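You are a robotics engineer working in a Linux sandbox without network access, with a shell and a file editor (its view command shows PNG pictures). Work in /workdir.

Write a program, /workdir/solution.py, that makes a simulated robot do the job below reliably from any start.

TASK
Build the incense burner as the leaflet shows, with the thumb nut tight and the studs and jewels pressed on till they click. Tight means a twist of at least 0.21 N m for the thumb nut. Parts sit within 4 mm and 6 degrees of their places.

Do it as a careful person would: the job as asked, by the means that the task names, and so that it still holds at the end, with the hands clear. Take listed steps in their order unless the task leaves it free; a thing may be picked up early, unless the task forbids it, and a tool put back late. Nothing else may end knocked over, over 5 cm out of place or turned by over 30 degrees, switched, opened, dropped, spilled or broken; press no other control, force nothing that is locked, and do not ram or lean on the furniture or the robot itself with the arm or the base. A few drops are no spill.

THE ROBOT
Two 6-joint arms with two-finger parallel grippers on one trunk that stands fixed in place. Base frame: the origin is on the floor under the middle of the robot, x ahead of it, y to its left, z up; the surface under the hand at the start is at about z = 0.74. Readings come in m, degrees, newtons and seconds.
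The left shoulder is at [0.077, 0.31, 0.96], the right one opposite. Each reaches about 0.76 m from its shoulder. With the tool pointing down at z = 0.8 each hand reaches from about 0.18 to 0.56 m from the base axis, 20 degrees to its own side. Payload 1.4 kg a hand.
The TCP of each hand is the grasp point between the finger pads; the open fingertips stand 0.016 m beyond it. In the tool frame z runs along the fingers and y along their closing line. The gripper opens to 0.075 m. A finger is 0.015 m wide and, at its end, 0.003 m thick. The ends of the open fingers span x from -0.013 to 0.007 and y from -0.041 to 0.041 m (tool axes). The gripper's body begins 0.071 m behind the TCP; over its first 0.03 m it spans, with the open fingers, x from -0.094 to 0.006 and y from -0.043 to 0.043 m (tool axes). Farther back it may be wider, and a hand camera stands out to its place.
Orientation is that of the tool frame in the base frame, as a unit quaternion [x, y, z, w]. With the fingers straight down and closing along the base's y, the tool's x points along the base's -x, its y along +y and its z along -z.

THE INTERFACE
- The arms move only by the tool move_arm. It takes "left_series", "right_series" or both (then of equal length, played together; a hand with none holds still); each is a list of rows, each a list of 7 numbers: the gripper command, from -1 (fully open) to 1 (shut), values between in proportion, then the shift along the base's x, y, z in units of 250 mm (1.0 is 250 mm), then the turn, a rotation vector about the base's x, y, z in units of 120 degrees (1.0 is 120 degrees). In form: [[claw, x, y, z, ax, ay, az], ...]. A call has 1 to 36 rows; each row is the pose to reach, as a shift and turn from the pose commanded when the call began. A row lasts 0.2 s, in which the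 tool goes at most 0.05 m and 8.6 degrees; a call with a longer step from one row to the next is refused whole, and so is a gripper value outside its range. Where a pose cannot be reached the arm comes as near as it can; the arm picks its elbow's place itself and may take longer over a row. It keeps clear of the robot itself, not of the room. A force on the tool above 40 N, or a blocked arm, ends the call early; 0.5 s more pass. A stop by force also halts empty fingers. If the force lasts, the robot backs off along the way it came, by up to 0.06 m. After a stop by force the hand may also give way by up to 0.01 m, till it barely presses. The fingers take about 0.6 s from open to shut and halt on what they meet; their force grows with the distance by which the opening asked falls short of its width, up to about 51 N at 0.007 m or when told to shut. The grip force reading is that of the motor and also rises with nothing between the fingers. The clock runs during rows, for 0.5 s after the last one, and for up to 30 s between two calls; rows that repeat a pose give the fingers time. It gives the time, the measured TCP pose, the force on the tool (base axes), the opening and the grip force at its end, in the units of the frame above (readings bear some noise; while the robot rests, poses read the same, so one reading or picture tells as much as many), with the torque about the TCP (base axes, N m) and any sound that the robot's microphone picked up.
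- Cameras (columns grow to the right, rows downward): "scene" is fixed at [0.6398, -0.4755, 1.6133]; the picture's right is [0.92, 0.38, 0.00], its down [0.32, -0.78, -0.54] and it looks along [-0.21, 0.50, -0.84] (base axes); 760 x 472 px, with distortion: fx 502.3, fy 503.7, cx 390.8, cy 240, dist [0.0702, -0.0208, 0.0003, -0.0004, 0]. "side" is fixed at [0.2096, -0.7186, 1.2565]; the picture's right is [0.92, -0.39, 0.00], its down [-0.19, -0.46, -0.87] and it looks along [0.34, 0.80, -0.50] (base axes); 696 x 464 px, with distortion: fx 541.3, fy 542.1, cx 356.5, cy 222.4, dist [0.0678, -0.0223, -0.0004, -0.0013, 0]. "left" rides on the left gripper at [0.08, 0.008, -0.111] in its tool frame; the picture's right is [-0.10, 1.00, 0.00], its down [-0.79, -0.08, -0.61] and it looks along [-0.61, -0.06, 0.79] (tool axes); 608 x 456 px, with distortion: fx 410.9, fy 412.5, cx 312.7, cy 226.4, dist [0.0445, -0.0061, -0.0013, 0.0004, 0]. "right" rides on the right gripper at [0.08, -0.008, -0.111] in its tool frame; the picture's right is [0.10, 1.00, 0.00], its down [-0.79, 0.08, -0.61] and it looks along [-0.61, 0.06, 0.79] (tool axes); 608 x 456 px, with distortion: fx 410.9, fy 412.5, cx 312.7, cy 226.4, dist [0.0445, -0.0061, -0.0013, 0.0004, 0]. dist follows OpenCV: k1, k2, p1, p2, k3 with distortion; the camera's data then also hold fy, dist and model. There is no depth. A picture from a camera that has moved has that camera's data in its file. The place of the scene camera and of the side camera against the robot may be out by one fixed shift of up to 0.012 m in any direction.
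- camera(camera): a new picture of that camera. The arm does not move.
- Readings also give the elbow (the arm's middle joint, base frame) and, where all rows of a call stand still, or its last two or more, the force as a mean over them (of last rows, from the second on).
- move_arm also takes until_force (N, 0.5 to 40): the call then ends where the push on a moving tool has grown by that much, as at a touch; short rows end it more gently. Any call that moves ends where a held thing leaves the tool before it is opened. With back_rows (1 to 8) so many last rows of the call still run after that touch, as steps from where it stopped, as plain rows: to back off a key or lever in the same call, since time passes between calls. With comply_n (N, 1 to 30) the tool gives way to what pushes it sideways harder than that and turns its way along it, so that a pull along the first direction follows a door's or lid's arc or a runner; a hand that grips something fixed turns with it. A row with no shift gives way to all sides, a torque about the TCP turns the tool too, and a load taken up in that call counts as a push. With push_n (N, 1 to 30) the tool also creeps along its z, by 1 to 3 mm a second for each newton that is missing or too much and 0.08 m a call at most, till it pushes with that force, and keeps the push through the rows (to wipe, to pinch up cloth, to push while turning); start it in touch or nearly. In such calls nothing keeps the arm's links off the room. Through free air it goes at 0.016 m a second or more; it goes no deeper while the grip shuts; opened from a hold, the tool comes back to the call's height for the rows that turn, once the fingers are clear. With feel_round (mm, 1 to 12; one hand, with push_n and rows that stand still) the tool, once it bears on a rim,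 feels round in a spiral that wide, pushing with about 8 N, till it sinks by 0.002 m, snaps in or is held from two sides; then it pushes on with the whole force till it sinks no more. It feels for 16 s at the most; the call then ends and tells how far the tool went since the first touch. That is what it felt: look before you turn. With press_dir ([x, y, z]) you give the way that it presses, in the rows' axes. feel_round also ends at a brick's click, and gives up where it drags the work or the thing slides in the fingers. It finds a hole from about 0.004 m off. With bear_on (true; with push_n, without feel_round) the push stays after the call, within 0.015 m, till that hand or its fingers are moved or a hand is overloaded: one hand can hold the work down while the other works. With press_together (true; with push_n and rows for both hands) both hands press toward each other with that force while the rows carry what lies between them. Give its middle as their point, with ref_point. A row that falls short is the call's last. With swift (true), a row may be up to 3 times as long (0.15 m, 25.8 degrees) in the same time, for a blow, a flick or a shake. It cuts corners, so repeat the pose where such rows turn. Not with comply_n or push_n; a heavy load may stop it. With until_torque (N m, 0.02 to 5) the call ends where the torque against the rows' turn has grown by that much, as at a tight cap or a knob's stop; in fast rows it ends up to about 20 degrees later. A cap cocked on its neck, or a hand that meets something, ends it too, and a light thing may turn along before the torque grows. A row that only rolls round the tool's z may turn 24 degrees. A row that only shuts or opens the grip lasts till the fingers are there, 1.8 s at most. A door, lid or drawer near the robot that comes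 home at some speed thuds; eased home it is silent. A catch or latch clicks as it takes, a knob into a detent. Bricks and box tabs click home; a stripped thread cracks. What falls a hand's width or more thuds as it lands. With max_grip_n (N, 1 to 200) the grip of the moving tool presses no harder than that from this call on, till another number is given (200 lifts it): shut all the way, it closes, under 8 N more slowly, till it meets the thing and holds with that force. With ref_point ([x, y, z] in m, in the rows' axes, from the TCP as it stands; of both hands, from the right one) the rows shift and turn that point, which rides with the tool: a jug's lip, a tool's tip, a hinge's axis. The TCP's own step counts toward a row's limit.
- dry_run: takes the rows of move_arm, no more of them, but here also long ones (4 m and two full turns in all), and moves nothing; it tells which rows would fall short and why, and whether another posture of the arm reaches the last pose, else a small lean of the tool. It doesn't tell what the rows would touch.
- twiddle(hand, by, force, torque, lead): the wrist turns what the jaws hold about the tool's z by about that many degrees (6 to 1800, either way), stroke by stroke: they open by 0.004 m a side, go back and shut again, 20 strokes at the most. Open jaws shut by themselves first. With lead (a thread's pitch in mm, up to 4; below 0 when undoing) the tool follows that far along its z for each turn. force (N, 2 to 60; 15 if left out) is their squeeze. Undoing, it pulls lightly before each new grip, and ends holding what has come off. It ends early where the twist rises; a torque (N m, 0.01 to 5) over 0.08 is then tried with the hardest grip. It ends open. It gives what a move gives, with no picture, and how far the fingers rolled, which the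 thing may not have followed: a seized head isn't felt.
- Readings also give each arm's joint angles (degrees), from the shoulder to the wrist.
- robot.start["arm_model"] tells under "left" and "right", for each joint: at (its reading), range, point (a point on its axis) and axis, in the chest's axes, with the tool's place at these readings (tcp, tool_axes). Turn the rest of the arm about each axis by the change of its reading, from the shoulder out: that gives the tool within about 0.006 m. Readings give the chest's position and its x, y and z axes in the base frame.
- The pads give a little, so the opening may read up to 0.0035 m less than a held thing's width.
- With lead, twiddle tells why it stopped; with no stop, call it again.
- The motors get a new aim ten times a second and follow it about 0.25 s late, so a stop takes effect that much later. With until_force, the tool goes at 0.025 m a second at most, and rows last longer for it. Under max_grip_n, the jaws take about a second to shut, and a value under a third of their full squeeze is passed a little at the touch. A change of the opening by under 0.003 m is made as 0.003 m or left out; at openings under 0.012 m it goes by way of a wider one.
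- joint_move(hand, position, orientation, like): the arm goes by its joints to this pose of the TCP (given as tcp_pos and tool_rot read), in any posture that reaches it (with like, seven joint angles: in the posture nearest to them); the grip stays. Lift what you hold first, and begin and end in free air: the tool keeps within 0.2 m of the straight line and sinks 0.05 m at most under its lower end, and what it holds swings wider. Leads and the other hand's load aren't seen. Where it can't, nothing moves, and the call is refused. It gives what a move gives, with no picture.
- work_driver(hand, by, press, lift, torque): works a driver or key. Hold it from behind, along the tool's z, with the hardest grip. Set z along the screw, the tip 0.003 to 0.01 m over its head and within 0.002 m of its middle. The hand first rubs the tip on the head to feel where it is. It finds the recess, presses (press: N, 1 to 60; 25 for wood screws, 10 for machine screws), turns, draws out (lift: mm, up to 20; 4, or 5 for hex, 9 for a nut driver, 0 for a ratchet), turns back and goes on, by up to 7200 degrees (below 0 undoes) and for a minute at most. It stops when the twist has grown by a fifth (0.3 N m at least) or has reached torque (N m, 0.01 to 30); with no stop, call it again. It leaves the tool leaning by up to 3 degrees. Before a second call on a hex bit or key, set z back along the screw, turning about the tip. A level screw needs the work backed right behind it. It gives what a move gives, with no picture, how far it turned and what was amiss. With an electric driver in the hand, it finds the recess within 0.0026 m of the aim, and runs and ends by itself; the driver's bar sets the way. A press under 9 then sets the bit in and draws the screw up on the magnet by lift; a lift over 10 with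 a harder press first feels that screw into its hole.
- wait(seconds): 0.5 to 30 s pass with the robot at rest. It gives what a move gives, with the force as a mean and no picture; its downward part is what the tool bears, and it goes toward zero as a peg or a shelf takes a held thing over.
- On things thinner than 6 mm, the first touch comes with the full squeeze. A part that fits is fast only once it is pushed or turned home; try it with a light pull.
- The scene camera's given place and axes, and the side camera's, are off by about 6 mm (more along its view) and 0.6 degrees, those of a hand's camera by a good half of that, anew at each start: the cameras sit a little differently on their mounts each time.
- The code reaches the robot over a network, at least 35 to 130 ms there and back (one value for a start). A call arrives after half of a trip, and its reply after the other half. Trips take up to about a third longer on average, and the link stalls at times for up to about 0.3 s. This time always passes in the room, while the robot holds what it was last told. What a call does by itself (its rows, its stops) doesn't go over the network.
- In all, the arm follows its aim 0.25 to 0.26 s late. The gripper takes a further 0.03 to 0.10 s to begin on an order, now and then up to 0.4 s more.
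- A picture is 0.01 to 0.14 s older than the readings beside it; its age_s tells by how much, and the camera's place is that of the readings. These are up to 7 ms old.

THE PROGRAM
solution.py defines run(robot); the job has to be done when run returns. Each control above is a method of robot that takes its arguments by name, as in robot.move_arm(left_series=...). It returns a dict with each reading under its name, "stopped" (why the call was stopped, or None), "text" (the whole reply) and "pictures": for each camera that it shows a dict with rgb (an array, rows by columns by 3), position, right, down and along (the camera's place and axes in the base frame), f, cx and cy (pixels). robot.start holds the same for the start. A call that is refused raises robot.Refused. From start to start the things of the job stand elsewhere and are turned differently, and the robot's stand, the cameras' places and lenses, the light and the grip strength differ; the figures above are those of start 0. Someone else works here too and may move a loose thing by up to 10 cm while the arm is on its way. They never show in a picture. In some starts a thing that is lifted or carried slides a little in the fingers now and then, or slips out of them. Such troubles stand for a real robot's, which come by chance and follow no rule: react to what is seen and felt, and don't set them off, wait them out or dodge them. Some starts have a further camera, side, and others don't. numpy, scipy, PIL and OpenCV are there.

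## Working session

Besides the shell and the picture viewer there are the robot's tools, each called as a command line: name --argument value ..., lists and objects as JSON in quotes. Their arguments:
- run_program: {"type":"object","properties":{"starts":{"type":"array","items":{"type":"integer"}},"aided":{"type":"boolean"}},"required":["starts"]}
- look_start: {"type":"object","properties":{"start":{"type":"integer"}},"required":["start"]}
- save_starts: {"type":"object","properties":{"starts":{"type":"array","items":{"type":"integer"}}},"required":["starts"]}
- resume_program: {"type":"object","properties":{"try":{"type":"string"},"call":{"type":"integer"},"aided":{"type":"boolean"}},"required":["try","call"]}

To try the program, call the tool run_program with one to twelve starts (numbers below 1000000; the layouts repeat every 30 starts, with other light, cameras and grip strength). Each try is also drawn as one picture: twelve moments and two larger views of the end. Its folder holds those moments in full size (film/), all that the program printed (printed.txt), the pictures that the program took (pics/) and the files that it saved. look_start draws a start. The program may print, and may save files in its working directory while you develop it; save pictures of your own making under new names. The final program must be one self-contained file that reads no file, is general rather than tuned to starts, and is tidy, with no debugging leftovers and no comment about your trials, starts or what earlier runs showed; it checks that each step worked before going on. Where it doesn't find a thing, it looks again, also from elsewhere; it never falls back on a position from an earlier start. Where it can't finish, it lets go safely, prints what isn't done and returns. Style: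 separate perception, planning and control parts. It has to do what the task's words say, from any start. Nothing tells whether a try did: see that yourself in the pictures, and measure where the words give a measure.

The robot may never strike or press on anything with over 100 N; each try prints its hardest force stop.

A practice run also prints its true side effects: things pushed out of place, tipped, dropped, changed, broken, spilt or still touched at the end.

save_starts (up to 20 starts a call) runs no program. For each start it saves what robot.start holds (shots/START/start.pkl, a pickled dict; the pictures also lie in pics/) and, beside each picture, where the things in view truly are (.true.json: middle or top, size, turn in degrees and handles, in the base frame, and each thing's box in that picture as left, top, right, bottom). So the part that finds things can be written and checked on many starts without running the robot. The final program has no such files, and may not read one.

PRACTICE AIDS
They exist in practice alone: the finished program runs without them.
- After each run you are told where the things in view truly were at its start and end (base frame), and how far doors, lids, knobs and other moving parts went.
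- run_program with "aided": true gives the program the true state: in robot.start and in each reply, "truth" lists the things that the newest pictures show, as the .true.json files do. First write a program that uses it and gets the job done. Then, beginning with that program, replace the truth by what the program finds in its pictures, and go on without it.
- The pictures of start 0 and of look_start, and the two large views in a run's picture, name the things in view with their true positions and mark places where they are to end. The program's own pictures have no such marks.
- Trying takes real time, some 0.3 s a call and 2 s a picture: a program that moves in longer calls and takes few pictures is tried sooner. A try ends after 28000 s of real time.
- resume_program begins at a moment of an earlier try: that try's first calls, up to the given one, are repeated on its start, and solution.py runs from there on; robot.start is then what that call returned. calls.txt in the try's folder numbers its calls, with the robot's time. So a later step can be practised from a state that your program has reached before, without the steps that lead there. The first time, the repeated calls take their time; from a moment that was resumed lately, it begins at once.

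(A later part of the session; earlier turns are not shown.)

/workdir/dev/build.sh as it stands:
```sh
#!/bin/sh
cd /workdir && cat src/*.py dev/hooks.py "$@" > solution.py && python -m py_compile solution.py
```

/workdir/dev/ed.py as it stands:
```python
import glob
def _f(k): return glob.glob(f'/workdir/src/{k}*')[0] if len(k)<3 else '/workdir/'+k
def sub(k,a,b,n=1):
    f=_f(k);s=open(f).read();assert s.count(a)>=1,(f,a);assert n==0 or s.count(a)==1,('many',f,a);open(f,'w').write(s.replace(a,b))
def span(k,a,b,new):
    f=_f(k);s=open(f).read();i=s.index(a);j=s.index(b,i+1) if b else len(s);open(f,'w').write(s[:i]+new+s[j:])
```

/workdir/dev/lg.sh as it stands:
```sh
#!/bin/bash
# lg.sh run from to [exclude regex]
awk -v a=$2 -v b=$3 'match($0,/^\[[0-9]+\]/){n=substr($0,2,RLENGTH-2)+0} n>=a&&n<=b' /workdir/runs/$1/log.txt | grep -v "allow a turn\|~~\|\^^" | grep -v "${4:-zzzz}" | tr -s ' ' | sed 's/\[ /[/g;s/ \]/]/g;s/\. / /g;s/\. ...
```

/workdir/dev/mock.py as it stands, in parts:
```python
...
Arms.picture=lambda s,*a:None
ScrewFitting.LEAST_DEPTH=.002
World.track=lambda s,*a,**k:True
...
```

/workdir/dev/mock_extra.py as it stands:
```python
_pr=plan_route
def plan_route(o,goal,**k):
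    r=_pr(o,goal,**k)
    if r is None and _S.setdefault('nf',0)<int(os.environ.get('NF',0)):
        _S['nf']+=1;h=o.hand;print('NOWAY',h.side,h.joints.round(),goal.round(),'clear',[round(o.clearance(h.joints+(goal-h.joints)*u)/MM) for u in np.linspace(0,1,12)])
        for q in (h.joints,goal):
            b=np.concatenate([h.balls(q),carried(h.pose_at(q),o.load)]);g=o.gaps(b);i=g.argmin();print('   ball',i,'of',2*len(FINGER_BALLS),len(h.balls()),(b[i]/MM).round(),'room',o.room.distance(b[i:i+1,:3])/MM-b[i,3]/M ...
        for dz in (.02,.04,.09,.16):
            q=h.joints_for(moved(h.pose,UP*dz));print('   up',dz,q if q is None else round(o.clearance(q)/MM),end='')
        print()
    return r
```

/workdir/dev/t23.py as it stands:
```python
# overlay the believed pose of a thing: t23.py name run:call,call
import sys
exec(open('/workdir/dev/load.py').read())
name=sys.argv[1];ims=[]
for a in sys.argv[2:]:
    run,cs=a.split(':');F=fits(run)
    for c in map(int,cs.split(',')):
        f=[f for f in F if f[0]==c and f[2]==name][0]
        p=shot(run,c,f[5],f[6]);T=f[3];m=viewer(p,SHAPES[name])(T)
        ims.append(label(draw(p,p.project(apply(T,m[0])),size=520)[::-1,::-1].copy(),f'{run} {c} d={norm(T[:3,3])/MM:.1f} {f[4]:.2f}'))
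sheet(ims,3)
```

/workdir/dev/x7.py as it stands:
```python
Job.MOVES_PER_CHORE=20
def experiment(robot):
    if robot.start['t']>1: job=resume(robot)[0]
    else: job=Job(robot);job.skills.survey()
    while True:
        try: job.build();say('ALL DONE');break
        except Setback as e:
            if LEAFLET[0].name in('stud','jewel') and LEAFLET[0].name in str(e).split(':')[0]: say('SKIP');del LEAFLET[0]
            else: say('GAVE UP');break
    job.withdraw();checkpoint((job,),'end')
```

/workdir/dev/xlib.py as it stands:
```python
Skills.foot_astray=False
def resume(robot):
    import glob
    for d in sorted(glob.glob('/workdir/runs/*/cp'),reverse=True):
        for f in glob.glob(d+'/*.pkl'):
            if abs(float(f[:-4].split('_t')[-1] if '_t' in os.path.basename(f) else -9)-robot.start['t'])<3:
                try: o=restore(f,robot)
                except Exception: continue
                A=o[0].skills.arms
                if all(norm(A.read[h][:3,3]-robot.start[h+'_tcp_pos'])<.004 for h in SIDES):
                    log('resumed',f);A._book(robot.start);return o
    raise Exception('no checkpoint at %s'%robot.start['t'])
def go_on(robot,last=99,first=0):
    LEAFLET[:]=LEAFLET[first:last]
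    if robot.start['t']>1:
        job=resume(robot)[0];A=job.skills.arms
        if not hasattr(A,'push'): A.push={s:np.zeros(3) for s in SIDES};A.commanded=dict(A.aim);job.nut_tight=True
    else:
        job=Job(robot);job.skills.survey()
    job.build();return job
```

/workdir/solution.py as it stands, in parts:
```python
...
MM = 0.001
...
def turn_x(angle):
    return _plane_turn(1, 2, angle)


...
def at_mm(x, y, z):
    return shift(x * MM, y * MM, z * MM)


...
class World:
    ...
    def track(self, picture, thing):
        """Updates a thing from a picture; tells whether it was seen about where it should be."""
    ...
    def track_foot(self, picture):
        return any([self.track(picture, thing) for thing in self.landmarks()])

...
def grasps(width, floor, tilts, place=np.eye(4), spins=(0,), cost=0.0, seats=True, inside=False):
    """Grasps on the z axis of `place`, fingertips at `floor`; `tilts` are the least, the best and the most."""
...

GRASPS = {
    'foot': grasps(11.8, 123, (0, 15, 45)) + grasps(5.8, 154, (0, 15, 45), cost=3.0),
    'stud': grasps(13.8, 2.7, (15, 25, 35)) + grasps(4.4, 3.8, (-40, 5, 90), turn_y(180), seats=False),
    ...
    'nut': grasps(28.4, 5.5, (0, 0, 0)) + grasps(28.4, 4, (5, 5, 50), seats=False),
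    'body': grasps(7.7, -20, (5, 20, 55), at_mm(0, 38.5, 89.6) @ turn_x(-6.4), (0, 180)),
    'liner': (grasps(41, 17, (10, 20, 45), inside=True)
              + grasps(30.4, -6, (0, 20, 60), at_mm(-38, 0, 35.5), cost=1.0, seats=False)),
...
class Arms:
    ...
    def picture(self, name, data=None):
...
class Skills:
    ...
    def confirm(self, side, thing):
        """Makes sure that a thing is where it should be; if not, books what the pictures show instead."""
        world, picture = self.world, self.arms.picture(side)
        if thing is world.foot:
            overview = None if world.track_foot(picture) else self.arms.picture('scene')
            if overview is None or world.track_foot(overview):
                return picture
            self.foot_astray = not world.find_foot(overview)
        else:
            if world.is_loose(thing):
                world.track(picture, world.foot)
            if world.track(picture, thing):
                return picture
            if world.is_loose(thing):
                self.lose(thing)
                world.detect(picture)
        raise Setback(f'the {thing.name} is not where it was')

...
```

```bash
cd /workdir && sed -i 's/^ScrewFitting.LEAST_DEPTH=.002/ScrewFitting.LEAST_DEPTH=.002;JewelFitting.LEAST_DEPTH=.0015/' dev/mock.py; N=48 W=130 dev/lg.sh 033_start159 922 965 "fit .* foot\|nudge"; python dev/t23.py body 033s159:926,936,990
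```

```text
[922] fit right body n100 sup 0.60 surprise 0.8 [0.1 0.2 -0.3 0 0.2 -0.4]
[922] fit right body n103 sup 0.60 surprise 0.5 [0.4 0.2 -0.4 0 -0 -0.4]
[924] fit right body n102 sup 0.43 surprise 2.3 [0.4 0.5 0 0.2 -0.3 -0]
[924] fit right body n129 sup 0.62 surprise 0.9 [1.7 0.6 -2.1 0.3 -1 0]
[924] ## fit body right cost 0.3 tilt 40 [48 16 98 39 -23 43]
[926] fit right capital None
[927] fit scene capital n175 sup 0.84 surprise 0.7 [-1.8 -1 -0.1 0 -0 0.4]
[927] fit right body n138 sup 0.45 surprise 6.5 [-0.6 -0.2 -1.6 0 -0.4 -0.1]
[927] fit right body n132 sup 0.65 surprise 0.9 [-1.2 -0.2 -3 -0.3 0.8 -0.1]
[927] look body AT [-6.2 -1.8 36.5 0.7 1 0.1] F [0.6, 0.1, -0.2]
[929] hover body AT [0.6 -0.8 5.1 -0.1 -0.2 -0.1] F [1.3, 0.2, 1.2]
[930] fit right capital None
[931] fit scene capital n142 sup 0.80 surprise 0.6 [-0.2 0.2 0 -0 -0 -0.1]
[931] fit right body n131 sup 0.61 surprise 0.1 [-0 -0 0 0 -0 0]
[931] fit right body n131 sup 0.61 surprise 0.0 [-0 -0 0 -0 -0 0]
[931] look body AT [0.2 -0.9 5.1 -0.1 -0.2 -0.1] F [1.3, 0.2, 1.2]
[935] hover body AT [0.2 0.4 3.1 -0.1 -0.2 0.1] F [0.6, -0.9, -1.1]
[936] sink body AT [2.7 -1.9 1.6 -0.7 -0.7 0.2] F [1.5, 1.3, 3.7]
[938] rub body AT [2.8 -3.6 1.8 -1.3 -0.8 -0.1] F [-0.2, 0.3, 0.8]
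[939] sink body AT [3 -4.1 1.2 -1.4 -0.8 0.1] F [0.3, 1.1, 5.7]
[940] fit right capital None
[941] fit scene capital n122 sup 0.80 surprise 0.5 [-0.2 0.5 -0 -0 -0 0.1]
[941] fit right body n130 sup 0.62 surprise 1.0 [-0.1 -0.1 -0.1 -0.1 0.1 0]
[941] fit right body n129 sup 0.63 surprise 0.1 [-0.4 -0.3 -0.1 -0.2 0.2 0.2]
[941] look body AT [2.3 -4.1 1.2 -1.3 -0.8 0.2] F [0.3, 1.1, 5.7]
[941] bears_on_gate body AT [1.8 -3.8 0 -1.2 -0.7 0.2] F [0.3, 1.1, 5.7]
[942] sink body AT [-1.1 -0.4 3.8 -0.5 0.2 0.2] F [-1.4, -1.5, -1.8]
[942] hover body AT [-1.1 -0.4 3.8 -0.5 0.2 0.2] F [-1.4, -1.5, -1.8]
[943] fit right capital None
[944] fit scene capital n128 sup 0.81 surprise 0.2 [-0.1 0.2 -0.1 -0 -0 0.2]
[944] fit right body n129 sup 0.61 surprise 0.4 [-0.6 -0.3 0.2 -0.1 0.2 0.2]
[944] fit right body n128 sup 0.61 surprise 0.2 [-0.6 -0.4 0.2 -0.2 0.2 0.2]
[944] look body AT [-1.7 0.2 3.9 -0.3 0.3 0.2] F [-1.4, -1.5, -1.8]
[945] hover body AT [-0.6 0.2 2.3 0.3 0.3 -0.1] F [-2.6, -2.9, -1.6]
[946] sink body AT [0.4 -0.6 -0.4 -0 0 -0] F [0.9, 0.9, 3.1]
[948] rub body AT [3.9 -4.2 0.4 -0.8 -0.9 -0.1] F [-1.9, -1.8, -0.7]
[949] sink body AT [4.1 -4.7 0.4 -1.1 -1.1 0.1] F [0.4, 0.4, 5.3]
[950] fit right capital None
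[951] fit scene capital n121 sup 0.78 surprise 0.2 [-0.1 0.1 -0.1 -0 -0 -0]
[951] fit right body n130 sup 0.64 surprise 0.6 [-0.1 -0 -0.1 -0.1 0.1 -0]
[951] fit right body n129 sup 0.64 surprise 0.1 [-0.2 -0.1 -0.1 -0.1 0.1 0.1]
[951] look body AT [4 -4.7 0.4 -1.1 -1.1 0.1] F [0.4, 0.4, 5.3]
[951] bears_on_gate body AT [3.8 -4.6 0 -1 -1 0.1] F [0.4, 0.4, 5.3]
[952] sink body AT [-0.2 -0.2 2.4 0.2 0.2 0] F [-0.4, -1.1, -1.4]
[953] hover body AT [-0.9 0.2 4 0.3 0.3 -0] F [-1.2, -0.6, -1.4]
[954] fit right capital None
[955] fit scene capital n128 sup 0.80 surprise 0.2 [-0.1 0.1 -0.1 -0 -0 0.1]
[955] fit right body n130 sup 0.62 surprise 0.2 [-0.2 0 0 0 0.1 -0.1]Traceback (most recent call last):
  File "/workdir/dev/t23.py", line 8, in <module>
    f=[f for f in F if f[0]==c and f[2]==name][0]
      ~~~~~~~~~~~~~~~~~~~~~~~~~~~~~~~~~~~~~~~~^^^
IndexError: list index out of range
```

```bash
cd /workdir && H=380 python dev/v.py 3 033s159:930,940,941,1040,1044,1048 2>&1 | tail -1; grep -n "fit body\|DONE body" runs/03[03]_*/log.txt | cut -c6-120 | tr -s ' '; grep -c "fit scene capital" runs/033_*/log.txt
```

```text
no 1048
030_start168/log.txt:1589:[1056] ## fit body right cost 0.1 tilt 20 [ 54. 29. 73. 58. 6. -33.]
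030_start168/log.txt:1632:[1078] ## DONE body [-0.3 0.8 -0. 0.1 -0.1 -0.2] cpu 126
030_start169/log.txt:1503:[968] ## fit body right cost 0.2 tilt 25 [ 42. 10. 100. 46. -11. 37.]
030_start169/log.txt:1543:[984] ## DONE body [ 0.9 -0.6 0.2 -0.1 0.1 -0.2] cpu 127
030_start171/log.txt:1614:[1046] ## fit body right cost 0.2 tilt 20 [44. 26. 77. 59. -9. 44.]
030_start171/log.txt:1674:[1072] ## DONE body [ 1.5 -2.5 0.2 0. -0.4 -1.3] cpu 149
030_start171/log.txt:1683:[1082] ## fit body left cost 0.6 tilt 20 [-36. 9. 99. 48. 6. -41.]
030_start171/log.txt:1723:[1099] ## DONE body [-0.3 0.5 0. -0.2 -0. -0.1] cpu 151
030_start172/log.txt:1352:[960] ## fit body right cost 0.3 tilt 30 [ 46. 17. 93. 48. 15. -44.]
030_start172/log.txt:1397:[978] ## DONE body [-1.1 -0.3 -0. -0.1 0.1 0.3] cpu 123
030_start173/log.txt:1328:[940] ## fit body right cost 0.3 tilt 30 [ 49. 19. 89. 47. -20. 47.]
030_start173/log.txt:1367:[958] ## DONE body [-0.1 -1.1 -0. 0.2 -0.1 0.9] cpu 121
033_start158/log.txt:1436:[966] ## fit body right cost 0.1 tilt 25 [ 54. 35. 66. 57. 9. -32.]
033_start158/log.txt:1477:[985] ## DONE body [-0.1 0.8 0. 0.1 -0.4 -0.2] cpu 193
033_start159/log.txt:1355:[924] ## fit body right cost 0.3 tilt 40 [ 48. 16. 98. 39. -23. 43.]
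033_start159/log.txt:1577:[1033] ## fit body right cost 0.4 tilt 25 [ 44. 25. 81. 56. -11. 41.]
033_start159/log.txt:1664:[1072] ## DONE body [ 0.4 -1.4 -0. -0.1 -0.1 -0.1] cpu 125
033_start170/log.txt:1569:[1000] ## fit body right cost 0.2 tilt 30 [ 50. 23. 85. 46. 16. -39.]
033_start170/log.txt:1729:[1068] ## DONE body [ 0.5 -1.1 -0. -0.1 -0. -0.2] cpu 124
033_start174/log.txt:1555:[1004] ## fit body right cost 0.1 tilt 20 [ 55. 29. 73. 59. 6. -35.]
033_start174/log.txt:1592:[1022] ## DONE body [-0.9 0.8 0.1 0.2 -0.1 0.1] cpu 127
033_start175/log.txt:1636:[1121] ## fit body right cost 0.2 tilt 30 [ 52. 19. 89. 40. 12. -33.]
033_start175/log.txt:1687:[1144] ## DONE body [ 0.5 -0.1 0. -0.2 -0. 0.3] cpu 129
033_start177/log.txt:1367:[934] ## fit body right cost 0.3 tilt 30 [ 53. 26. 80. 48. -20. 48.]
033_start177/log.txt:1430:[959] ## DONE body [1.3 0.9 0. 0.1 0.1 0.6] cpu 108
033_start178/log.txt:1601:[1030] ## fit body right cost 0.2 tilt 30 [ 44. 17. 91. 45. -14. 38.]
033_start178/log.txt:1663:[1055] ## DONE body [ 0.9 -1.3 0. -0. -0.2 0.1] cpu 127
033_start179/log.txt:1388:[968] ## fit body right cost 0.2 tilt 20 [ 45. 10. 99. 49. 13. -42.]
033_start179/log.txt:1426:[983] ## DONE body [-0.9 3.1 0.3 -0. 0.1 -0.7] cpu 108
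033_start179/log.txt:1433:[991] ## fit body left cost 0.3 tilt 20 [-53. 21. 85. 52. -5. 34.]
033_start179/log.txt:1469:[1008] ## DONE body [-0.3 -1.3 -0. -0.1 0. 2.1] cpu 110
runs/033_start158/log.txt:1
runs/033_start159/log.txt:16
runs/033_start170/log.txt:13
runs/033_start174/log.txt:0
runs/033_start175/log.txt:4
runs/033_start176/log.txt:0
runs/033_start177/log.txt:1
runs/033_start178/log.txt:1
runs/033_start179/log.txt:1
```

View /workdir/dev/v.png

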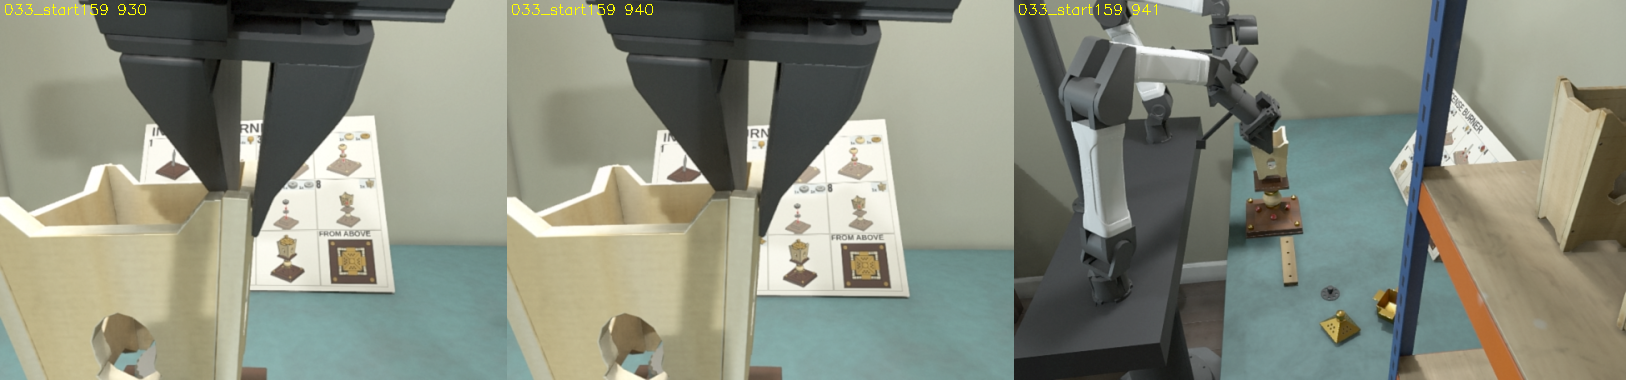

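```bash
cd /workdir && ls -l --time-style=+%H:%M runs/033_*/log.txt runs/033_start174/solution.py | awk '{print $6,$7}' | tr '\n' ' '; PYTHONPATH=dev python - <<'E'
from ed import *
sub('j','''    'body': grasps(7.7, -20, (5, 20, 55), at_mm(0, 38.5, 89.6) @ turn_x(-6.4), (0, 180)),
''','''    'body': (grasps(7.7, -20, (5, 15, 25), BODY_WALL, (0, 180))
             + grasps(7.7, -20, (30, 15, 55), BODY_WALL, (0, 180), seats=False)),
''')
sub('j','''GRASPS = {
    'foot\'''','''BODY_WALL = at_mm(0, 38.5, 89.6) @ turn_x(-6.4)
GRASPS = {
    'foot\'''')
sub('l','''            overview = None if world.track_foot(picture) else self.arms.picture('scene')
            if overview is None or world.track_foot(overview):
                return picture
''','''            if world.track_foot(picture):
                return picture
            overview = self.arms.picture('scene')
            if world.track_foot(overview):
                if side in self.loads and self.loads[side].thing.shape.size > 50 * MM:
                    world.track(overview, self.loads[side].thing)
                return picture
''')
E
(python dev/mock.py 'runs/033_start17[04]/cp/003*' & python dev/mock.py 'runs/033_start17[69]/cp/003*'; wait); grep -h "body" /tmp/mock/033_start17[0469].txt | grep "##" | tr -s ' '; dev/build.sh dev/xlib.py dev/x7.py
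```

```text
13:03 runs/033_start158/log.txt 13:07 runs/033_start159/log.txt 13:06 runs/033_start170/log.txt 12:58 runs/033_start174/log.txt 12:14 runs/033_start174/solution.py 13:01 runs/033_start175/log.txt 12:33 runs/033_start176/log.txt 12:58 runs/033_start177/log.txt 13:01 runs/033_start178/log.txt 13:05 runs/033_start179/log.txt 033_start176 ok calls 514 cpu 23 moves 25 {}
033_start170 ok calls 525 cpu 25 moves 25 {}
033_start179 ok calls 526 cpu 24 moves 25 {}
033_start174 ok calls 517 cpu 24 moves 25 {}
[474] ## move body right cost 4.2 tilt 10 [ 640. -272. 790.] to [370. -40. 870.]
[481] ## fit body right cost 0.2 tilt 10 [32. 21. 84. 63. 1. 30.]
[491] ## DONE body [-0. 0.1 0. 0. 0. 0. ] cpu 23
[459] ## move body right cost 0.5 tilt 25 [585. -83. 789.] to [370. 60. 870.]
[465] ## fit body right cost 0.2 tilt 25 [ 53. 26. 79. 52. 10. -38.]
[474] ## DONE body [-0. -0.1 0. 0. 0. -0. ] cpu 47
[454] ## move body right cost -1.5 tilt 40 [ 685. -194. 790.] to [ 420. -380. 740.]
[460] ## lay body right [ 413. -342. 826.] lie 0
[466] ## move body right cost 0.3 tilt 15 [ 420. -380. 790.] to [370. 30. 870.]
[471] ## fit body right cost 0.2 tilt 15 [ 51. 27. 76. 61. 6. -37.]
[481] ## DONE body [-0. -0.1 0. 0. 0. -0. ] cpu 21
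[477] ## move body right cost 0.4 tilt 20 [ 625. -232. 789.] to [380. -30. 870.]
[483] ## fit body right cost 0.2 tilt 20 [ 43. 13. 95. 50. 14. -43.]
[492] ## DONE body [ 0.1 -0.1 0. 0. 0. -0. ] cpu 45
```

run_program --starts '[180,181,182,183,184,185,186,187,188,189,190,191]'

```text
start 180: the program ran to its end; ended at 1428 s after 992 calls; force stops 0; side effects: none; picture: runs/034_start180/film.png
truly, at the start (base frame, m): burner foot middle [0.5, 0.018, 0.822], turned -90.0 degrees; brass band middle [0.386, 0.267, 0.745], turned -54.0 degrees; turned bead middle [0.473, 0.218, 0.756], turned 84.0 degrees; brass band middle [0.468, 0.153, 0.745], turned -20.0 degrees; flared neck middle [0.617, 0.318, 0.752], turned -56.0 degrees; square capital middle [0.562, 0.174, 0.753], turned -98.0 degrees; thick washer middle [0.47, 0.327, 0.743], turned -98.0 degrees; burner body middle [0.483, -0.287, 0.79], turned 172.0 degrees; brass liner middle [0.687, -0.225, 0.758], turned -71.0 degrees; iron grate middle [0.323, -0.145, 0.75], turned -74.0 degrees; pierced lid middle [0.621, -0.117, 0.766], turned 13.0 degrees; thumb nut middle [0.395, 0.191, 0.747], turned -48.0 degrees; brass corner stud middle [0.463, -0.119, 0.749], turned -60.0 degrees; red jewel middle [0.344, 0.075, 0.746], turned 11.0 degrees; brass corner stud middle [0.629, -0.023, 0.749], turned 75.0 degrees; red jewel middle [0.339, -0.205, 0.746], turned -173.0 degrees
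truly, at the end (base frame, m): burner foot middle [0.352, -0.015, 0.822], turned -1.0 degrees; brass band middle [0.352, -0.014, 0.789], turned 109.0 degrees; turned bead middle [0.353, -0.014, 0.81], turned 9.0 degrees; brass band middle [0.352, -0.014, 0.831], turned -20.0 degrees; flared neck middle [0.351, -0.015, 0.848], turned -101.0 degrees; square capital middle [0.352, -0.015, 0.872], turned -90.0 degrees; thick washer middle [0.352, -0.014, 0.888], turned -157.0 degrees; burner body middle [0.353, -0.014, 0.919], turned 179.0 degrees; brass liner middle [0.353, -0.015, 0.944], turned -91.0 degrees; iron grate middle [0.351, -0.015, 0.94], turned -90.0 degrees; pierced lid middle [0.351, -0.016, 0.981], turned -1.0 degrees; thumb nut middle [0.352, -0.015, 0.899], turned -44.0 degrees; brass corner stud middle [0.411, 0.043, 0.761], turned 89.0 degrees; red jewel middle [0.315, -0.014, 0.776], turned 107.0 degrees; brass corner stud middle [0.41, -0.073, 0.761], turned -125.0 degrees; red jewel middle [0.39, -0.015, 0.776], turned -80.0 degrees

start 181: the program ran to its end; ended at 1076 s after 862 calls; force stops 0; side effects: none; picture: runs/034_start181/film.png
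truly, at the start (base frame, m): burner foot middle [0.5, -0.032, 0.822], turned -90.0 degrees; brass band middle [0.386, 0.093, 0.745], turned 18.0 degrees; turned bead middle [0.527, 0.353, 0.756], turned -29.0 degrees; brass band middle [0.645, 0.02, 0.745], turned -134.0 degrees; flared neck middle [0.359, 0.167, 0.752], turned 165.0 degrees; square capital middle [0.56, 0.126, 0.753], turned -173.0 degrees; thick washer middle [0.515, 0.209, 0.743], turned -56.0 degrees; burner body middle [0.583, -0.25, 0.79], turned -73.0 degrees; brass liner middle [0.734, -0.405, 0.758], turned 56.0 degrees; iron grate middle [0.625, -0.055, 0.75], turned 143.0 degrees; pierced lid middle [0.465, -0.18, 0.766], turned -91.0 degrees; thumb nut middle [0.377, 0.241, 0.747], turned -164.0 degrees; brass corner stud middle [0.333, -0.264, 0.749], turned -131.0 degrees; red jewel middle [0.61, -0.142, 0.746], turned -90.0 degrees; brass corner stud middle [0.409, -0.431, 0.749], turned 20.0 degrees; red jewel middle [0.454, 0.167, 0.746], turned -175.0 degrees
truly, at the end (base frame, m): burner foot middle [0.388, 0.039, 0.822], turned 0.0 degrees; brass band middle [0.433, 0.39, 0.745], turned 49.0 degrees; turned bead middle [0.527, 0.353, 0.756], turned -29.0 degrees; brass band middle [0.645, 0.02, 0.745], turned -134.0 degrees; flared neck middle [0.359, 0.167, 0.752], turned 165.0 degrees; square capital middle [0.56, 0.126, 0.753], turned -173.0 degrees; thick washer middle [0.515, 0.209, 0.743], turned -56.0 degrees; burner body middle [0.583, -0.25, 0.79], turned -73.0 degrees; brass liner middle [0.734, -0.405, 0.758], turned 56.0 degrees; iron grate middle [0.625, -0.055, 0.75], turned 143.0 degrees; pierced lid middle [0.465, -0.18, 0.766], turned -91.0 degrees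; thumb nut middle [0.377, 0.241, 0.747], turned -164.0 degrees; brass corner stud middle [0.333, -0.264, 0.749], turned -131.0 degrees; red jewel middle [0.61, -0.142, 0.746], turned -90.0 degrees; brass corner stud middle [0.409, -0.431, 0.749], turned 20.0 degrees; red jewel middle [0.454, 0.167, 0.746], turned -175.0 degrees

start 182: the program ran to its end; ended at 1491 s after 994 calls; force stops 0; side effects: none; picture: runs/034_start182/film.png
truly, at the start (base frame, m): burner foot middle [0.5, 0.018, 0.822], turned -90.0 degrees; brass band middle [0.605, 0.133, 0.745], turned -54.0 degrees; turned bead middle [0.35, 0.11, 0.756], turned -71.0 degrees; brass band middle [0.444, 0.391, 0.745], turned 86.0 degrees; flared neck middle [0.35, 0.327, 0.752], turned -64.0 degrees; square capital middle [0.493, 0.287, 0.753], turned -83.0 degrees; thick washer middle [0.638, 0.25, 0.743], turned 92.0 degrees; burner body middle [0.611, -0.176, 0.79], turned -39.0 degrees; brass liner middle [0.607, -0.315, 0.758], turned 53.0 degrees; iron grate middle [0.39, -0.31, 0.75], turned -130.0 degrees; pierced lid middle [0.502, -0.142, 0.766], turned -91.0 degrees; thumb nut middle [0.608, 0.196, 0.747], turned 118.0 degrees; brass corner stud middle [0.366, 0.005, 0.749], turned 163.0 degrees; red jewel middle [0.491, 0.137, 0.746], turned -175.0 degrees; brass corner stud middle [0.461, -0.228, 0.749], turned -105.0 degrees; red jewel middle [0.35, 0.188, 0.746], turned -32.0 degrees
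truly, at the end (base frame, m): burner foot middle [0.356, -0.014, 0.822], turned 179.0 degrees; brass band middle [0.356, -0.015, 0.831], turned -67.0 degrees; turned bead middle [0.357, -0.015, 0.81], turned -150.0 degrees; brass band middle [0.356, -0.015, 0.789], turned -33.0 degrees; flared neck middle [0.356, -0.015, 0.848], turned -110.0 degrees; square capital middle [0.356, -0.014, 0.872], turned -91.0 degrees; thick washer middle [0.355, -0.015, 0.888], turned 37.0 degrees; burner body middle [0.356, -0.015, 0.919], turned -1.0 degrees; brass liner middle [0.355, -0.015, 0.944], turned 89.0 degrees; iron grate middle [0.353, -0.015, 0.94], turned -86.0 degrees; pierced lid middle [0.354, -0.015, 0.981], turned -91.0 degrees; thumb nut middle [0.356, -0.014, 0.899], turned 31.0 degrees; brass corner stud middle [0.413, -0.073, 0.761], turned -52.0 degrees; red jewel middle [0.355, -0.052, 0.776], turned 99.0 degrees; brass corner stud middle [0.415, 0.043, 0.761], turned -42.0 degrees; red jewel middle [0.393, -0.015, 0.776], turned -103.0 degrees

start 183: the program ran to its end; ended at 1624 s after 1092 calls; force stops 0; side effects: none; picture: runs/034_start183/film.png
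truly, at the start (base frame, m): burner foot middle [0.5, 0.118, 0.822], turned -90.0 degrees; brass band middle [0.49, 0.438, 0.745], turned -45.0 degrees; turned bead middle [0.377, 0.427, 0.756], turned -5.0 degrees; brass band middle [0.541, 0.54, 0.745], turned -16.0 degrees; flared neck middle [0.634, 0.181, 0.752], turned 125.0 degrees; square capital middle [0.604, 0.424, 0.753], turned -49.0 degrees; thick washer middle [0.546, 0.263, 0.743], turned 166.0 degrees; burner body middle [0.534, -0.1, 0.79], turned -86.0 degrees; brass liner middle [0.672, -0.185, 0.758], turned -32.0 degrees; iron grate middle [0.439, -0.264, 0.75], turned -84.0 degrees; pierced lid middle [0.333, 0.186, 0.766], turned 35.0 degrees; thumb nut middle [0.471, 0.283, 0.747], turned -162.0 degrees; brass corner stud middle [0.534, 0.222, 0.749], turned 149.0 degrees; red jewel middle [0.303, 0.028, 0.746], turned 99.0 degrees; brass corner stud middle [0.53, 0.02, 0.749], turned 2.0 degrees; red jewel middle [0.303, -0.031, 0.746], turned -12.0 degrees
truly, at the end (base frame, m): burner foot middle [0.369, 0.089, 0.822], turned -179.0 degrees; brass band middle [0.369, 0.089, 0.789], turned -91.0 degrees; turned bead middle [0.368, 0.088, 0.81], turned 11.0 degrees; brass band middle [0.369, 0.089, 0.831], turned -31.0 degrees; flared neck middle [0.369, 0.089, 0.848], turned 115.0 degrees; square capital middle [0.369, 0.089, 0.872], turned -88.0 degrees; thick washer middle [0.369, 0.089, 0.888], turned 125.0 degrees; burner body middle [0.37, 0.089, 0.919], turned -88.0 degrees; brass liner middle [0.369, 0.087, 0.944], turned 92.0 degrees; iron grate middle [0.369, 0.088, 0.94], turned -38.0 degrees; pierced lid middle [0.368, 0.088, 0.981], turned 1.0 degrees; thumb nut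 middle [0.369, 0.089, 0.899], turned 151.0 degrees; brass corner stud middle [0.426, 0.147, 0.762], turned 132.0 degrees; red jewel middle [0.331, 0.088, 0.776], turned -28.0 degrees; brass corner stud middle [0.311, 0.03, 0.761], turned 137.0 degrees; red jewel middle [0.406, 0.089, 0.776], turned -49.0 degrees

start 184: the program ran to its end; ended at 1745 s after 1164 calls; force stops 0; side effects: none; picture: runs/034_start184/film.png
truly, at the start (base frame, m): burner foot middle [0.488, 0.106, 0.822], turned -115.0 degrees; brass band middle [0.711, 0.344, 0.745], turned -162.0 degrees; turned bead middle [0.708, 0.417, 0.756], turned -89.0 degrees; brass band middle [0.48, 0.432, 0.745], turned -15.0 degrees; flared neck middle [0.62, 0.395, 0.752], turned -165.0 degrees; square capital middle [0.534, 0.271, 0.753], turned -83.0 degrees; thick washer middle [0.582, 0.489, 0.743], turned -40.0 degrees; burner body middle [0.645, -0.028, 0.79], turned -90.0 degrees; brass liner middle [0.65, -0.188, 0.758], turned -4.0 degrees; iron grate middle [0.537, -0.305, 0.75], turned -11.0 degrees; pierced lid middle [0.455, -0.241, 0.766], turned -84.0 degrees; thumb nut middle [0.423, 0.277, 0.747], turned 14.0 degrees; brass corner stud middle [0.523, -0.095, 0.749], turned -127.0 degrees; red jewel middle [0.351, 0.329, 0.746], turned 101.0 degrees; brass corner stud middle [0.348, 0.043, 0.749], turned -176.0 degrees; red jewel middle [0.648, 0.132, 0.746], turned 78.0 degrees
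truly, at the end (base frame, m): burner foot middle [0.377, 0.09, 0.822], turned 179.0 degrees; brass band middle [0.377, 0.089, 0.831], turned 167.0 degrees; turned bead middle [0.378, 0.09, 0.81], turned -138.0 degrees; brass band middle [0.376, 0.089, 0.789], turned 119.0 degrees; flared neck middle [0.377, 0.089, 0.848], turned 149.0 degrees; square capital middle [0.377, 0.09, 0.872], turned -91.0 degrees; thick washer middle [0.377, 0.09, 0.888], turned -96.0 degrees; burner body middle [0.378, 0.088, 0.919], turned -91.0 degrees; brass liner middle [0.378, 0.088, 0.944], turned 89.0 degrees; iron grate middle [0.377, 0.089, 0.94], turned 81.0 degrees; pierced lid middle [0.377, 0.088, 0.981], turned -1.0 degrees; thumb nut middle [0.377, 0.09, 0.899], turned -107.0 degrees; brass corner stud middle [0.32, 0.149, 0.762], turned 55.0 degrees; red jewel middle [0.339, 0.091, 0.776], turned -39.0 degrees; brass corner stud middle [0.318, 0.033, 0.762], turned -132.0 degrees; red jewel middle [0.376, 0.052, 0.776], turned -23.0 degrees

start 185: the program ran to its end; ended at 2418 s after 1640 calls; force stops 0; side effects: none; picture: runs/034_start185/film.png
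truly, at the start (base frame, m): burner foot middle [0.5, 0.118, 0.822], turned -90.0 degrees; brass band middle [0.659, 0.391, 0.745], turned 154.0 degrees; turned bead middle [0.312, 0.304, 0.756], turned 53.0 degrees; brass band middle [0.613, 0.075, 0.745], turned -153.0 degrees; flared neck middle [0.501, 0.487, 0.752], turned 89.0 degrees; square capital middle [0.585, 0.272, 0.753], turned -178.0 degrees; thick washer middle [0.593, 0.355, 0.743], turned 9.0 degrees; burner body middle [0.532, -0.063, 0.79], turned 103.0 degrees; brass liner middle [0.601, -0.252, 0.758], turned -30.0 degrees; iron grate middle [0.439, -0.216, 0.75], turned 107.0 degrees; pierced lid middle [0.321, -0.116, 0.766], turned 76.0 degrees; thumb nut middle [0.359, 0.18, 0.747], turned 43.0 degrees; brass corner stud middle [0.621, 0.151, 0.749], turned -109.0 degrees; red jewel middle [0.343, 0.383, 0.746], turned 44.0 degrees; brass corner stud middle [0.359, 0.113, 0.749], turned 125.0 degrees; red jewel middle [0.483, 0.377, 0.746], turned -125.0 degrees
truly, at the end (base frame, m): burner foot middle [0.373, 0.087, 0.822], turned -90.0 degrees; brass band middle [0.374, 0.086, 0.831], turned 114.0 degrees; turned bead middle [0.373, 0.086, 0.81], turned 97.0 degrees; brass band middle [0.373, 0.088, 0.789], turned 45.0 degrees; square capital middle [0.373, 0.087, 0.872], turned -179.0 degrees; thick washer middle [0.373, 0.086, 0.888], turned -32.0 degrees; burner body middle [0.374, 0.086, 0.919], turned -179.0 degrees; brass liner middle [0.373, 0.087, 0.944], turned 91.0 degrees; iron grate middle [0.371, 0.085, 0.94], turned 138.0 degrees; pierced lid middle [0.372, 0.087, 0.981], turned 91.0 degrees; thumb nut middle [0.373, 0.087, 0.899], turned 17.0 degrees; brass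 corner stud middle [0.431, 0.028, 0.761], turned -153.0 degrees; red jewel middle [0.336, 0.087, 0.776], turned -110.0 degrees; brass corner stud middle [0.431, 0.144, 0.762], turned -147.0 degrees; red jewel middle [0.373, 0.049, 0.776], turned 100.0 degrees; brass corner stud middle [0.315, 0.029, 0.762], turned 120.0 degrees

start 186: the program ran to its end; ended at 1623 s after 1139 calls; force stops 0; side effects: none; picture: runs/034_start186/film.png
truly, at the start (base frame, m): burner foot middle [0.487, 0.085, 0.822], turned -101.0 degrees; brass band middle [0.521, 0.39, 0.745], turned 130.0 degrees; turned bead middle [0.354, 0.12, 0.756], turned 42.0 degrees; brass band middle [0.621, 0.116, 0.745], turned -24.0 degrees; flared neck middle [0.373, 0.439, 0.752], turned 134.0 degrees; square capital middle [0.6, 0.248, 0.753], turned -148.0 degrees; thick washer middle [0.458, 0.369, 0.743], turned 72.0 degrees; burner body middle [0.604, -0.108, 0.79], turned -16.0 degrees; brass liner middle [0.592, -0.37, 0.758], turned -123.0 degrees; iron grate middle [0.303, -0.246, 0.75], turned 19.0 degrees; pierced lid middle [0.467, -0.069, 0.766], turned 117.0 degrees; thumb nut middle [0.592, 0.413, 0.747], turned -12.0 degrees; brass corner stud middle [0.494, 0.305, 0.749], turned 112.0 degrees; red jewel middle [0.653, 0.35, 0.746], turned 153.0 degrees; brass corner stud middle [0.501, -0.179, 0.749], turned -14.0 degrees; red jewel middle [0.632, -0.008, 0.746], turned 52.0 degrees
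truly, at the end (base frame, m): burner foot middle [0.369, 0.064, 0.822], turned 179.0 degrees; brass band middle [0.369, 0.065, 0.789], turned -97.0 degrees; turned bead middle [0.37, 0.064, 0.81], turned -33.0 degrees; brass band middle [0.37, 0.064, 0.831], turned -24.0 degrees; flared neck middle [0.369, 0.064, 0.847], turned 59.0 degrees; square capital middle [0.369, 0.064, 0.872], turned 179.0 degrees; thick washer middle [0.369, 0.064, 0.888], turned -1.0 degrees; burner body middle [0.368, 0.063, 0.919], turned 0.0 degrees; brass liner middle [0.369, 0.064, 0.944], turned 0.0 degrees; iron grate middle [0.369, 0.065, 0.94], turned 154.0 degrees; pierced lid middle [0.369, 0.065, 0.981], turned 90.0 degrees; thumb nut middle [0.369, 0.064, 0.899], turned -5.0 degrees; red jewel middle [0.368, 0.026, 0.776], turned 37.0 degrees; brass corner stud middle [0.426, 0.004, 0.761], turned 77.0 degrees; red jewel middle [0.37, 0.101, 0.776], turned 53.0 degrees; brass corner stud middle [0.313, 0.123, 0.761], turned 171.0 degrees

start 187: the program ran to its end; ended at 160 s after 94 calls; force stops 0; side effects: bu foot is still touched; picture: runs/034_start187/film.png
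truly, at the start (base frame, m): burner foot middle [0.5, 0.018, 0.822], turned -90.0 degrees; brass band middle [0.441, 0.268, 0.745], turned -133.0 degrees; turned bead middle [0.53, 0.139, 0.756], turned 32.0 degrees; brass band middle [0.421, 0.15, 0.745], turned 145.0 degrees; flared neck middle [0.473, 0.369, 0.752], turned 53.0 degrees; square capital middle [0.555, 0.253, 0.753], turned -62.0 degrees; thick washer middle [0.668, -0.02, 0.743], turned -11.0 degrees; burner body middle [0.589, -0.153, 0.79], turned 39.0 degrees; brass liner middle [0.485, -0.413, 0.758], turned 26.0 degrees; iron grate middle [0.298, -0.175, 0.75], turned 103.0 degrees; pierced lid middle [0.475, -0.158, 0.766], turned -166.0 degrees; thumb nut middle [0.351, 0.127, 0.747], turned -65.0 degrees; brass corner stud middle [0.612, -0.338, 0.749], turned 106.0 degrees; red jewel middle [0.329, 0.245, 0.746], turned 113.0 degrees; brass corner stud middle [0.459, -0.244, 0.749], turned 149.0 degrees; red jewel middle [0.391, 0.064, 0.746], turned -79.0 degrees
truly, at the end (base frame, m): burner foot middle [0.37, -0.005, 0.872], turned -179.0 degrees; brass band middle [0.441, 0.268, 0.745], turned -133.0 degrees; turned bead middle [0.53, 0.139, 0.756], turned 32.0 degrees; brass band middle [0.421, 0.15, 0.745], turned 145.0 degrees; flared neck middle [0.473, 0.369, 0.752], turned 53.0 degrees; square capital middle [0.555, 0.253, 0.753], turned -62.0 degrees; thick washer middle [0.668, -0.02, 0.743], turned -11.0 degrees; burner body middle [0.589, -0.153, 0.79], turned 39.0 degrees; brass liner middle [0.485, -0.413, 0.758], turned 26.0 degrees; iron grate middle [0.298, -0.175, 0.75], turned 103.0 degrees; pierced lid middle [0.475, -0.158, 0.766], turned -166.0 degrees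; thumb nut middle [0.351, 0.127, 0.747], turned -65.0 degrees; brass corner stud middle [0.612, -0.338, 0.749], turned 106.0 degrees; red jewel middle [0.329, 0.245, 0.746], turned 113.0 degrees; brass corner stud middle [0.459, -0.244, 0.749], turned 149.0 degrees; red jewel middle [0.385, -0.455, 0.746], turned -154.0 degrees

start 188: the program ran to its end; ended at 1567 s after 1039 calls; force stops 0; side effects: none; picture: runs/034_start188/film.png
truly, at the start (base frame, m): burner foot middle [0.481, 0.083, 0.822], turned -5.0 degrees; brass band middle [0.348, 0.294, 0.745], turned 11.0 degrees; turned bead middle [0.219, 0.284, 0.756], turned -17.0 degrees; brass band middle [0.432, 0.377, 0.745], turned 82.0 degrees; flared neck middle [0.608, 0.402, 0.752], turned -74.0 degrees; square capital middle [0.449, 0.244, 0.753], turned -67.0 degrees; thick washer middle [0.352, 0.192, 0.743], turned -64.0 degrees; burner body middle [0.421, -0.163, 0.79], turned 2.0 degrees; brass liner middle [0.6, -0.293, 0.758], turned -112.0 degrees; iron grate middle [0.229, -0.252, 0.75], turned 27.0 degrees; pierced lid middle [0.436, -0.272, 0.766], turned -50.0 degrees; thumb nut middle [0.607, 0.32, 0.747], turned -87.0 degrees; brass corner stud middle [0.213, 0.023, 0.749], turned 106.0 degrees; red jewel middle [0.223, 0.398, 0.746], turned 16.0 degrees; brass corner stud middle [0.352, -0.163, 0.747], turned -19.0 degrees; red jewel middle [0.256, 0.08, 0.746], turned -177.0 degrees
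truly, at the end (base frame, m): burner foot middle [0.367, 0.093, 0.822], turned -90.0 degrees; brass band middle [0.369, 0.093, 0.789], turned -138.0 degrees; turned bead middle [0.368, 0.093, 0.81], turned 163.0 degrees; brass band middle [0.367, 0.092, 0.831], turned 67.0 degrees; flared neck middle [0.368, 0.092, 0.848], turned -119.0 degrees; square capital middle [0.367, 0.093, 0.872], turned -90.0 degrees; thick washer middle [0.368, 0.093, 0.888], turned -88.0 degrees; burner body middle [0.368, 0.093, 0.919], turned 90.0 degrees; brass liner middle [0.368, 0.093, 0.944], turned 1.0 degrees; pierced lid middle [0.367, 0.092, 0.981], turned 1.0 degrees; thumb nut middle [0.367, 0.093, 0.899], turned 67.0 degrees; brass corner stud middle [0.31, 0.151, 0.761], turned 80.0 degrees; red jewel middle [0.367, 0.055, 0.776], turned 170.0 degrees; brass corner stud middle [0.426, 0.15, 0.762], turned -161.0 degrees; red jewel middle [0.33, 0.093, 0.776], turned 54.0 degrees; brass corner stud middle [0.425, 0.034, 0.762], turned 170.0 degrees

start 189: the program ran to its end; ended at 416 s after 260 calls; force stops 0; side effects: none; picture: runs/034_start189/film.png
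truly, at the start (base frame, m): burner foot middle [0.532, 0.075, 0.822], turned 72.0 degrees; brass band middle [0.328, 0.464, 0.745], turned -146.0 degrees; turned bead middle [0.425, 0.387, 0.756], turned -173.0 degrees; brass band middle [0.584, 0.482, 0.745], turned 14.0 degrees; flared neck middle [0.656, 0.347, 0.752], turned 65.0 degrees; square capital middle [0.582, 0.231, 0.753], turned -105.0 degrees; thick washer middle [0.439, 0.231, 0.743], turned 123.0 degrees; burner body middle [0.643, -0.101, 0.79], turned -105.0 degrees; brass liner middle [0.605, -0.319, 0.758], turned -39.0 degrees; iron grate middle [0.479, -0.246, 0.75], turned 95.0 degrees; pierced lid middle [0.487, -0.345, 0.766], turned -153.0 degrees; thumb nut middle [0.524, 0.341, 0.747], turned 148.0 degrees; brass corner stud middle [0.488, -0.039, 0.749], turned 180.0 degrees; red jewel middle [0.429, 0.321, 0.746], turned 170.0 degrees; brass corner stud middle [0.398, 0.066, 0.749], turned -49.0 degrees; red jewel middle [0.295, 0.222, 0.746], turned -143.0 degrees
truly, at the end (base frame, m): burner foot middle [0.36, 0.06, 0.822], turned 91.0 degrees; brass band middle [0.328, 0.464, 0.745], turned -146.0 degrees; turned bead middle [0.425, 0.387, 0.756], turned -173.0 degrees; brass band middle [0.584, 0.482, 0.745], turned 14.0 degrees; flared neck middle [0.656, 0.347, 0.752], turned 65.0 degrees; square capital middle [0.582, 0.231, 0.753], turned -105.0 degrees; thick washer middle [0.439, 0.231, 0.743], turned 123.0 degrees; burner body middle [0.643, -0.101, 0.79], turned -105.0 degrees; brass liner middle [0.605, -0.319, 0.758], turned -39.0 degrees; iron grate middle [0.479, -0.246, 0.75], turned 95.0 degrees; pierced lid middle [0.487, -0.345, 0.766], turned -153.0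 degrees; thumb nut middle [0.524, 0.341, 0.747], turned 148.0 degrees; brass corner stud middle [0.302, 0.117, 0.761], turned -170.0 degrees; red jewel middle [0.429, 0.321, 0.746], turned 170.0 degrees; brass corner stud middle [0.419, 0.003, 0.762], turned -139.0 degrees; red jewel middle [0.295, 0.222, 0.746], turned -143.0 degrees
crashed

start 190: the program ran to its end; ended at 1621 s after 1063 calls; force stops 0; side effects: none; picture: runs/034_start190/film.png
truly, at the start (base frame, m): burner foot middle [0.5, -0.082, 0.822], turned -90.0 degrees; brass band middle [0.34, -0.023, 0.745], turned 128.0 degrees; turned bead middle [0.554, 0.081, 0.756], turned -21.0 degrees; brass band middle [0.633, -0.125, 0.745], turned 76.0 degrees; flared neck middle [0.566, 0.341, 0.752], turned -92.0 degrees; square capital middle [0.681, 0.286, 0.753], turned -156.0 degrees; thick washer middle [0.681, 0.077, 0.743], turned -121.0 degrees; burner body middle [0.622, -0.218, 0.79], turned 12.0 degrees; brass liner middle [0.764, -0.397, 0.758], turned -96.0 degrees; iron grate middle [0.581, -0.501, 0.75], turned -115.0 degrees; pierced lid middle [0.485, -0.285, 0.766], turned 152.0 degrees; thumb nut middle [0.461, 0.079, 0.747], turned -160.0 degrees; brass corner stud middle [0.275, -0.325, 0.749], turned -153.0 degrees; red jewel middle [0.34, -0.128, 0.746], turned -131.0 degrees; brass corner stud middle [0.341, -0.203, 0.749], turned 68.0 degrees; red jewel middle [0.621, 0.018, 0.746], turned -170.0 degrees
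truly, at the end (base frame, m): burner foot middle [0.367, 0.033, 0.822], turned -90.0 degrees; brass band middle [0.368, 0.034, 0.789], turned -97.0 degrees; turned bead middle [0.367, 0.032, 0.81], turned -24.0 degrees; brass band middle [0.367, 0.034, 0.831], turned 169.0 degrees; flared neck middle [0.367, 0.033, 0.848], turned -136.0 degrees; square capital middle [0.367, 0.033, 0.872], turned 90.0 degrees; thick washer middle [0.367, 0.033, 0.888], turned -165.0 degrees; burner body middle [0.367, 0.034, 0.919], turned 90.0 degrees; brass liner middle [0.367, 0.033, 0.944], turned -90.0 degrees; iron grate middle [0.367, 0.032, 0.94], turned -40.0 degrees; pierced lid middle [0.367, 0.033, 0.981], turned 179.0 degrees; thumb nut middle [0.367, 0.033, 0.899], turned 92.0 degrees; brass corner stud middle [0.425, -0.025, 0.761], turned -55.0 degrees; red jewel middle [0.33, 0.033, 0.776], turned 132.0 degrees; brass corner stud middle [0.309, 0.091, 0.761], turned 33.0 degrees; red jewel middle [0.367, 0.071, 0.776], turned -175.0 degrees

start 191: the program ran to its end; ended at 1694 s after 1199 calls; force stops 0; side effects: none; picture: runs/034_start191/film.png
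truly, at the start (base frame, m): burner foot middle [0.472, -0.036, 0.822], turned -105.0 degrees; brass band middle [0.387, 0.103, 0.745], turned -106.0 degrees; turned bead middle [0.479, 0.182, 0.756], turned 87.0 degrees; brass band middle [0.607, 0.335, 0.745], turned 76.0 degrees; flared neck middle [0.476, 0.273, 0.752], turned 175.0 degrees; square capital middle [0.57, 0.222, 0.753], turned -3.0 degrees; thick washer middle [0.654, 0.261, 0.743], turned 160.0 degrees; burner body middle [0.629, -0.229, 0.79], turned -20.0 degrees; brass liner middle [0.63, -0.366, 0.758], turned 165.0 degrees; iron grate middle [0.609, -0.108, 0.75], turned -10.0 degrees; pierced lid middle [0.518, -0.235, 0.766], turned 85.0 degrees; thumb nut middle [0.399, 0.268, 0.747], turned -38.0 degrees; brass corner stud middle [0.466, 0.118, 0.749], turned -138.0 degrees; red jewel middle [0.64, 0.034, 0.746], turned 115.0 degrees; brass corner stud middle [0.5, 0.088, 0.749], turned 106.0 degrees; red jewel middle [0.349, -0.327, 0.746], turned -2.0 degrees
truly, at the end (base frame, m): burner foot middle [0.402, 0.046, 0.822], turned 178.0 degrees; brass band middle [0.402, 0.046, 0.789], turned 0.0 degrees; turned bead middle [0.401, 0.046, 0.81], turned 10.0 degrees; brass band middle [0.402, 0.047, 0.831], turned 58.0 degrees; flared neck middle [0.402, 0.047, 0.847], turned 147.0 degrees; square capital middle [0.402, 0.046, 0.872], turned -2.0 degrees; thick washer middle [0.402, 0.046, 0.888], turned 100.0 degrees; burner body middle [0.402, 0.045, 0.919], turned -2.0 degrees; brass liner middle [0.401, 0.047, 0.944], turned -92.0 degrees; iron grate middle [0.401, 0.046, 0.94], turned 19.0 degrees; pierced lid middle [0.402, 0.046, 0.981], turned 87.0 degrees; thumb nut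 middle [0.402, 0.046, 0.899], turned -80.0 degrees; brass corner stud middle [0.458, -0.014, 0.762], turned -162.0 degrees; red jewel middle [0.4, 0.008, 0.776], turned 18.0 degrees; brass corner stud middle [0.346, 0.106, 0.762], turned -136.0 degrees; red jewel middle [0.439, 0.045, 0.776], turned -19.0 degrees
```

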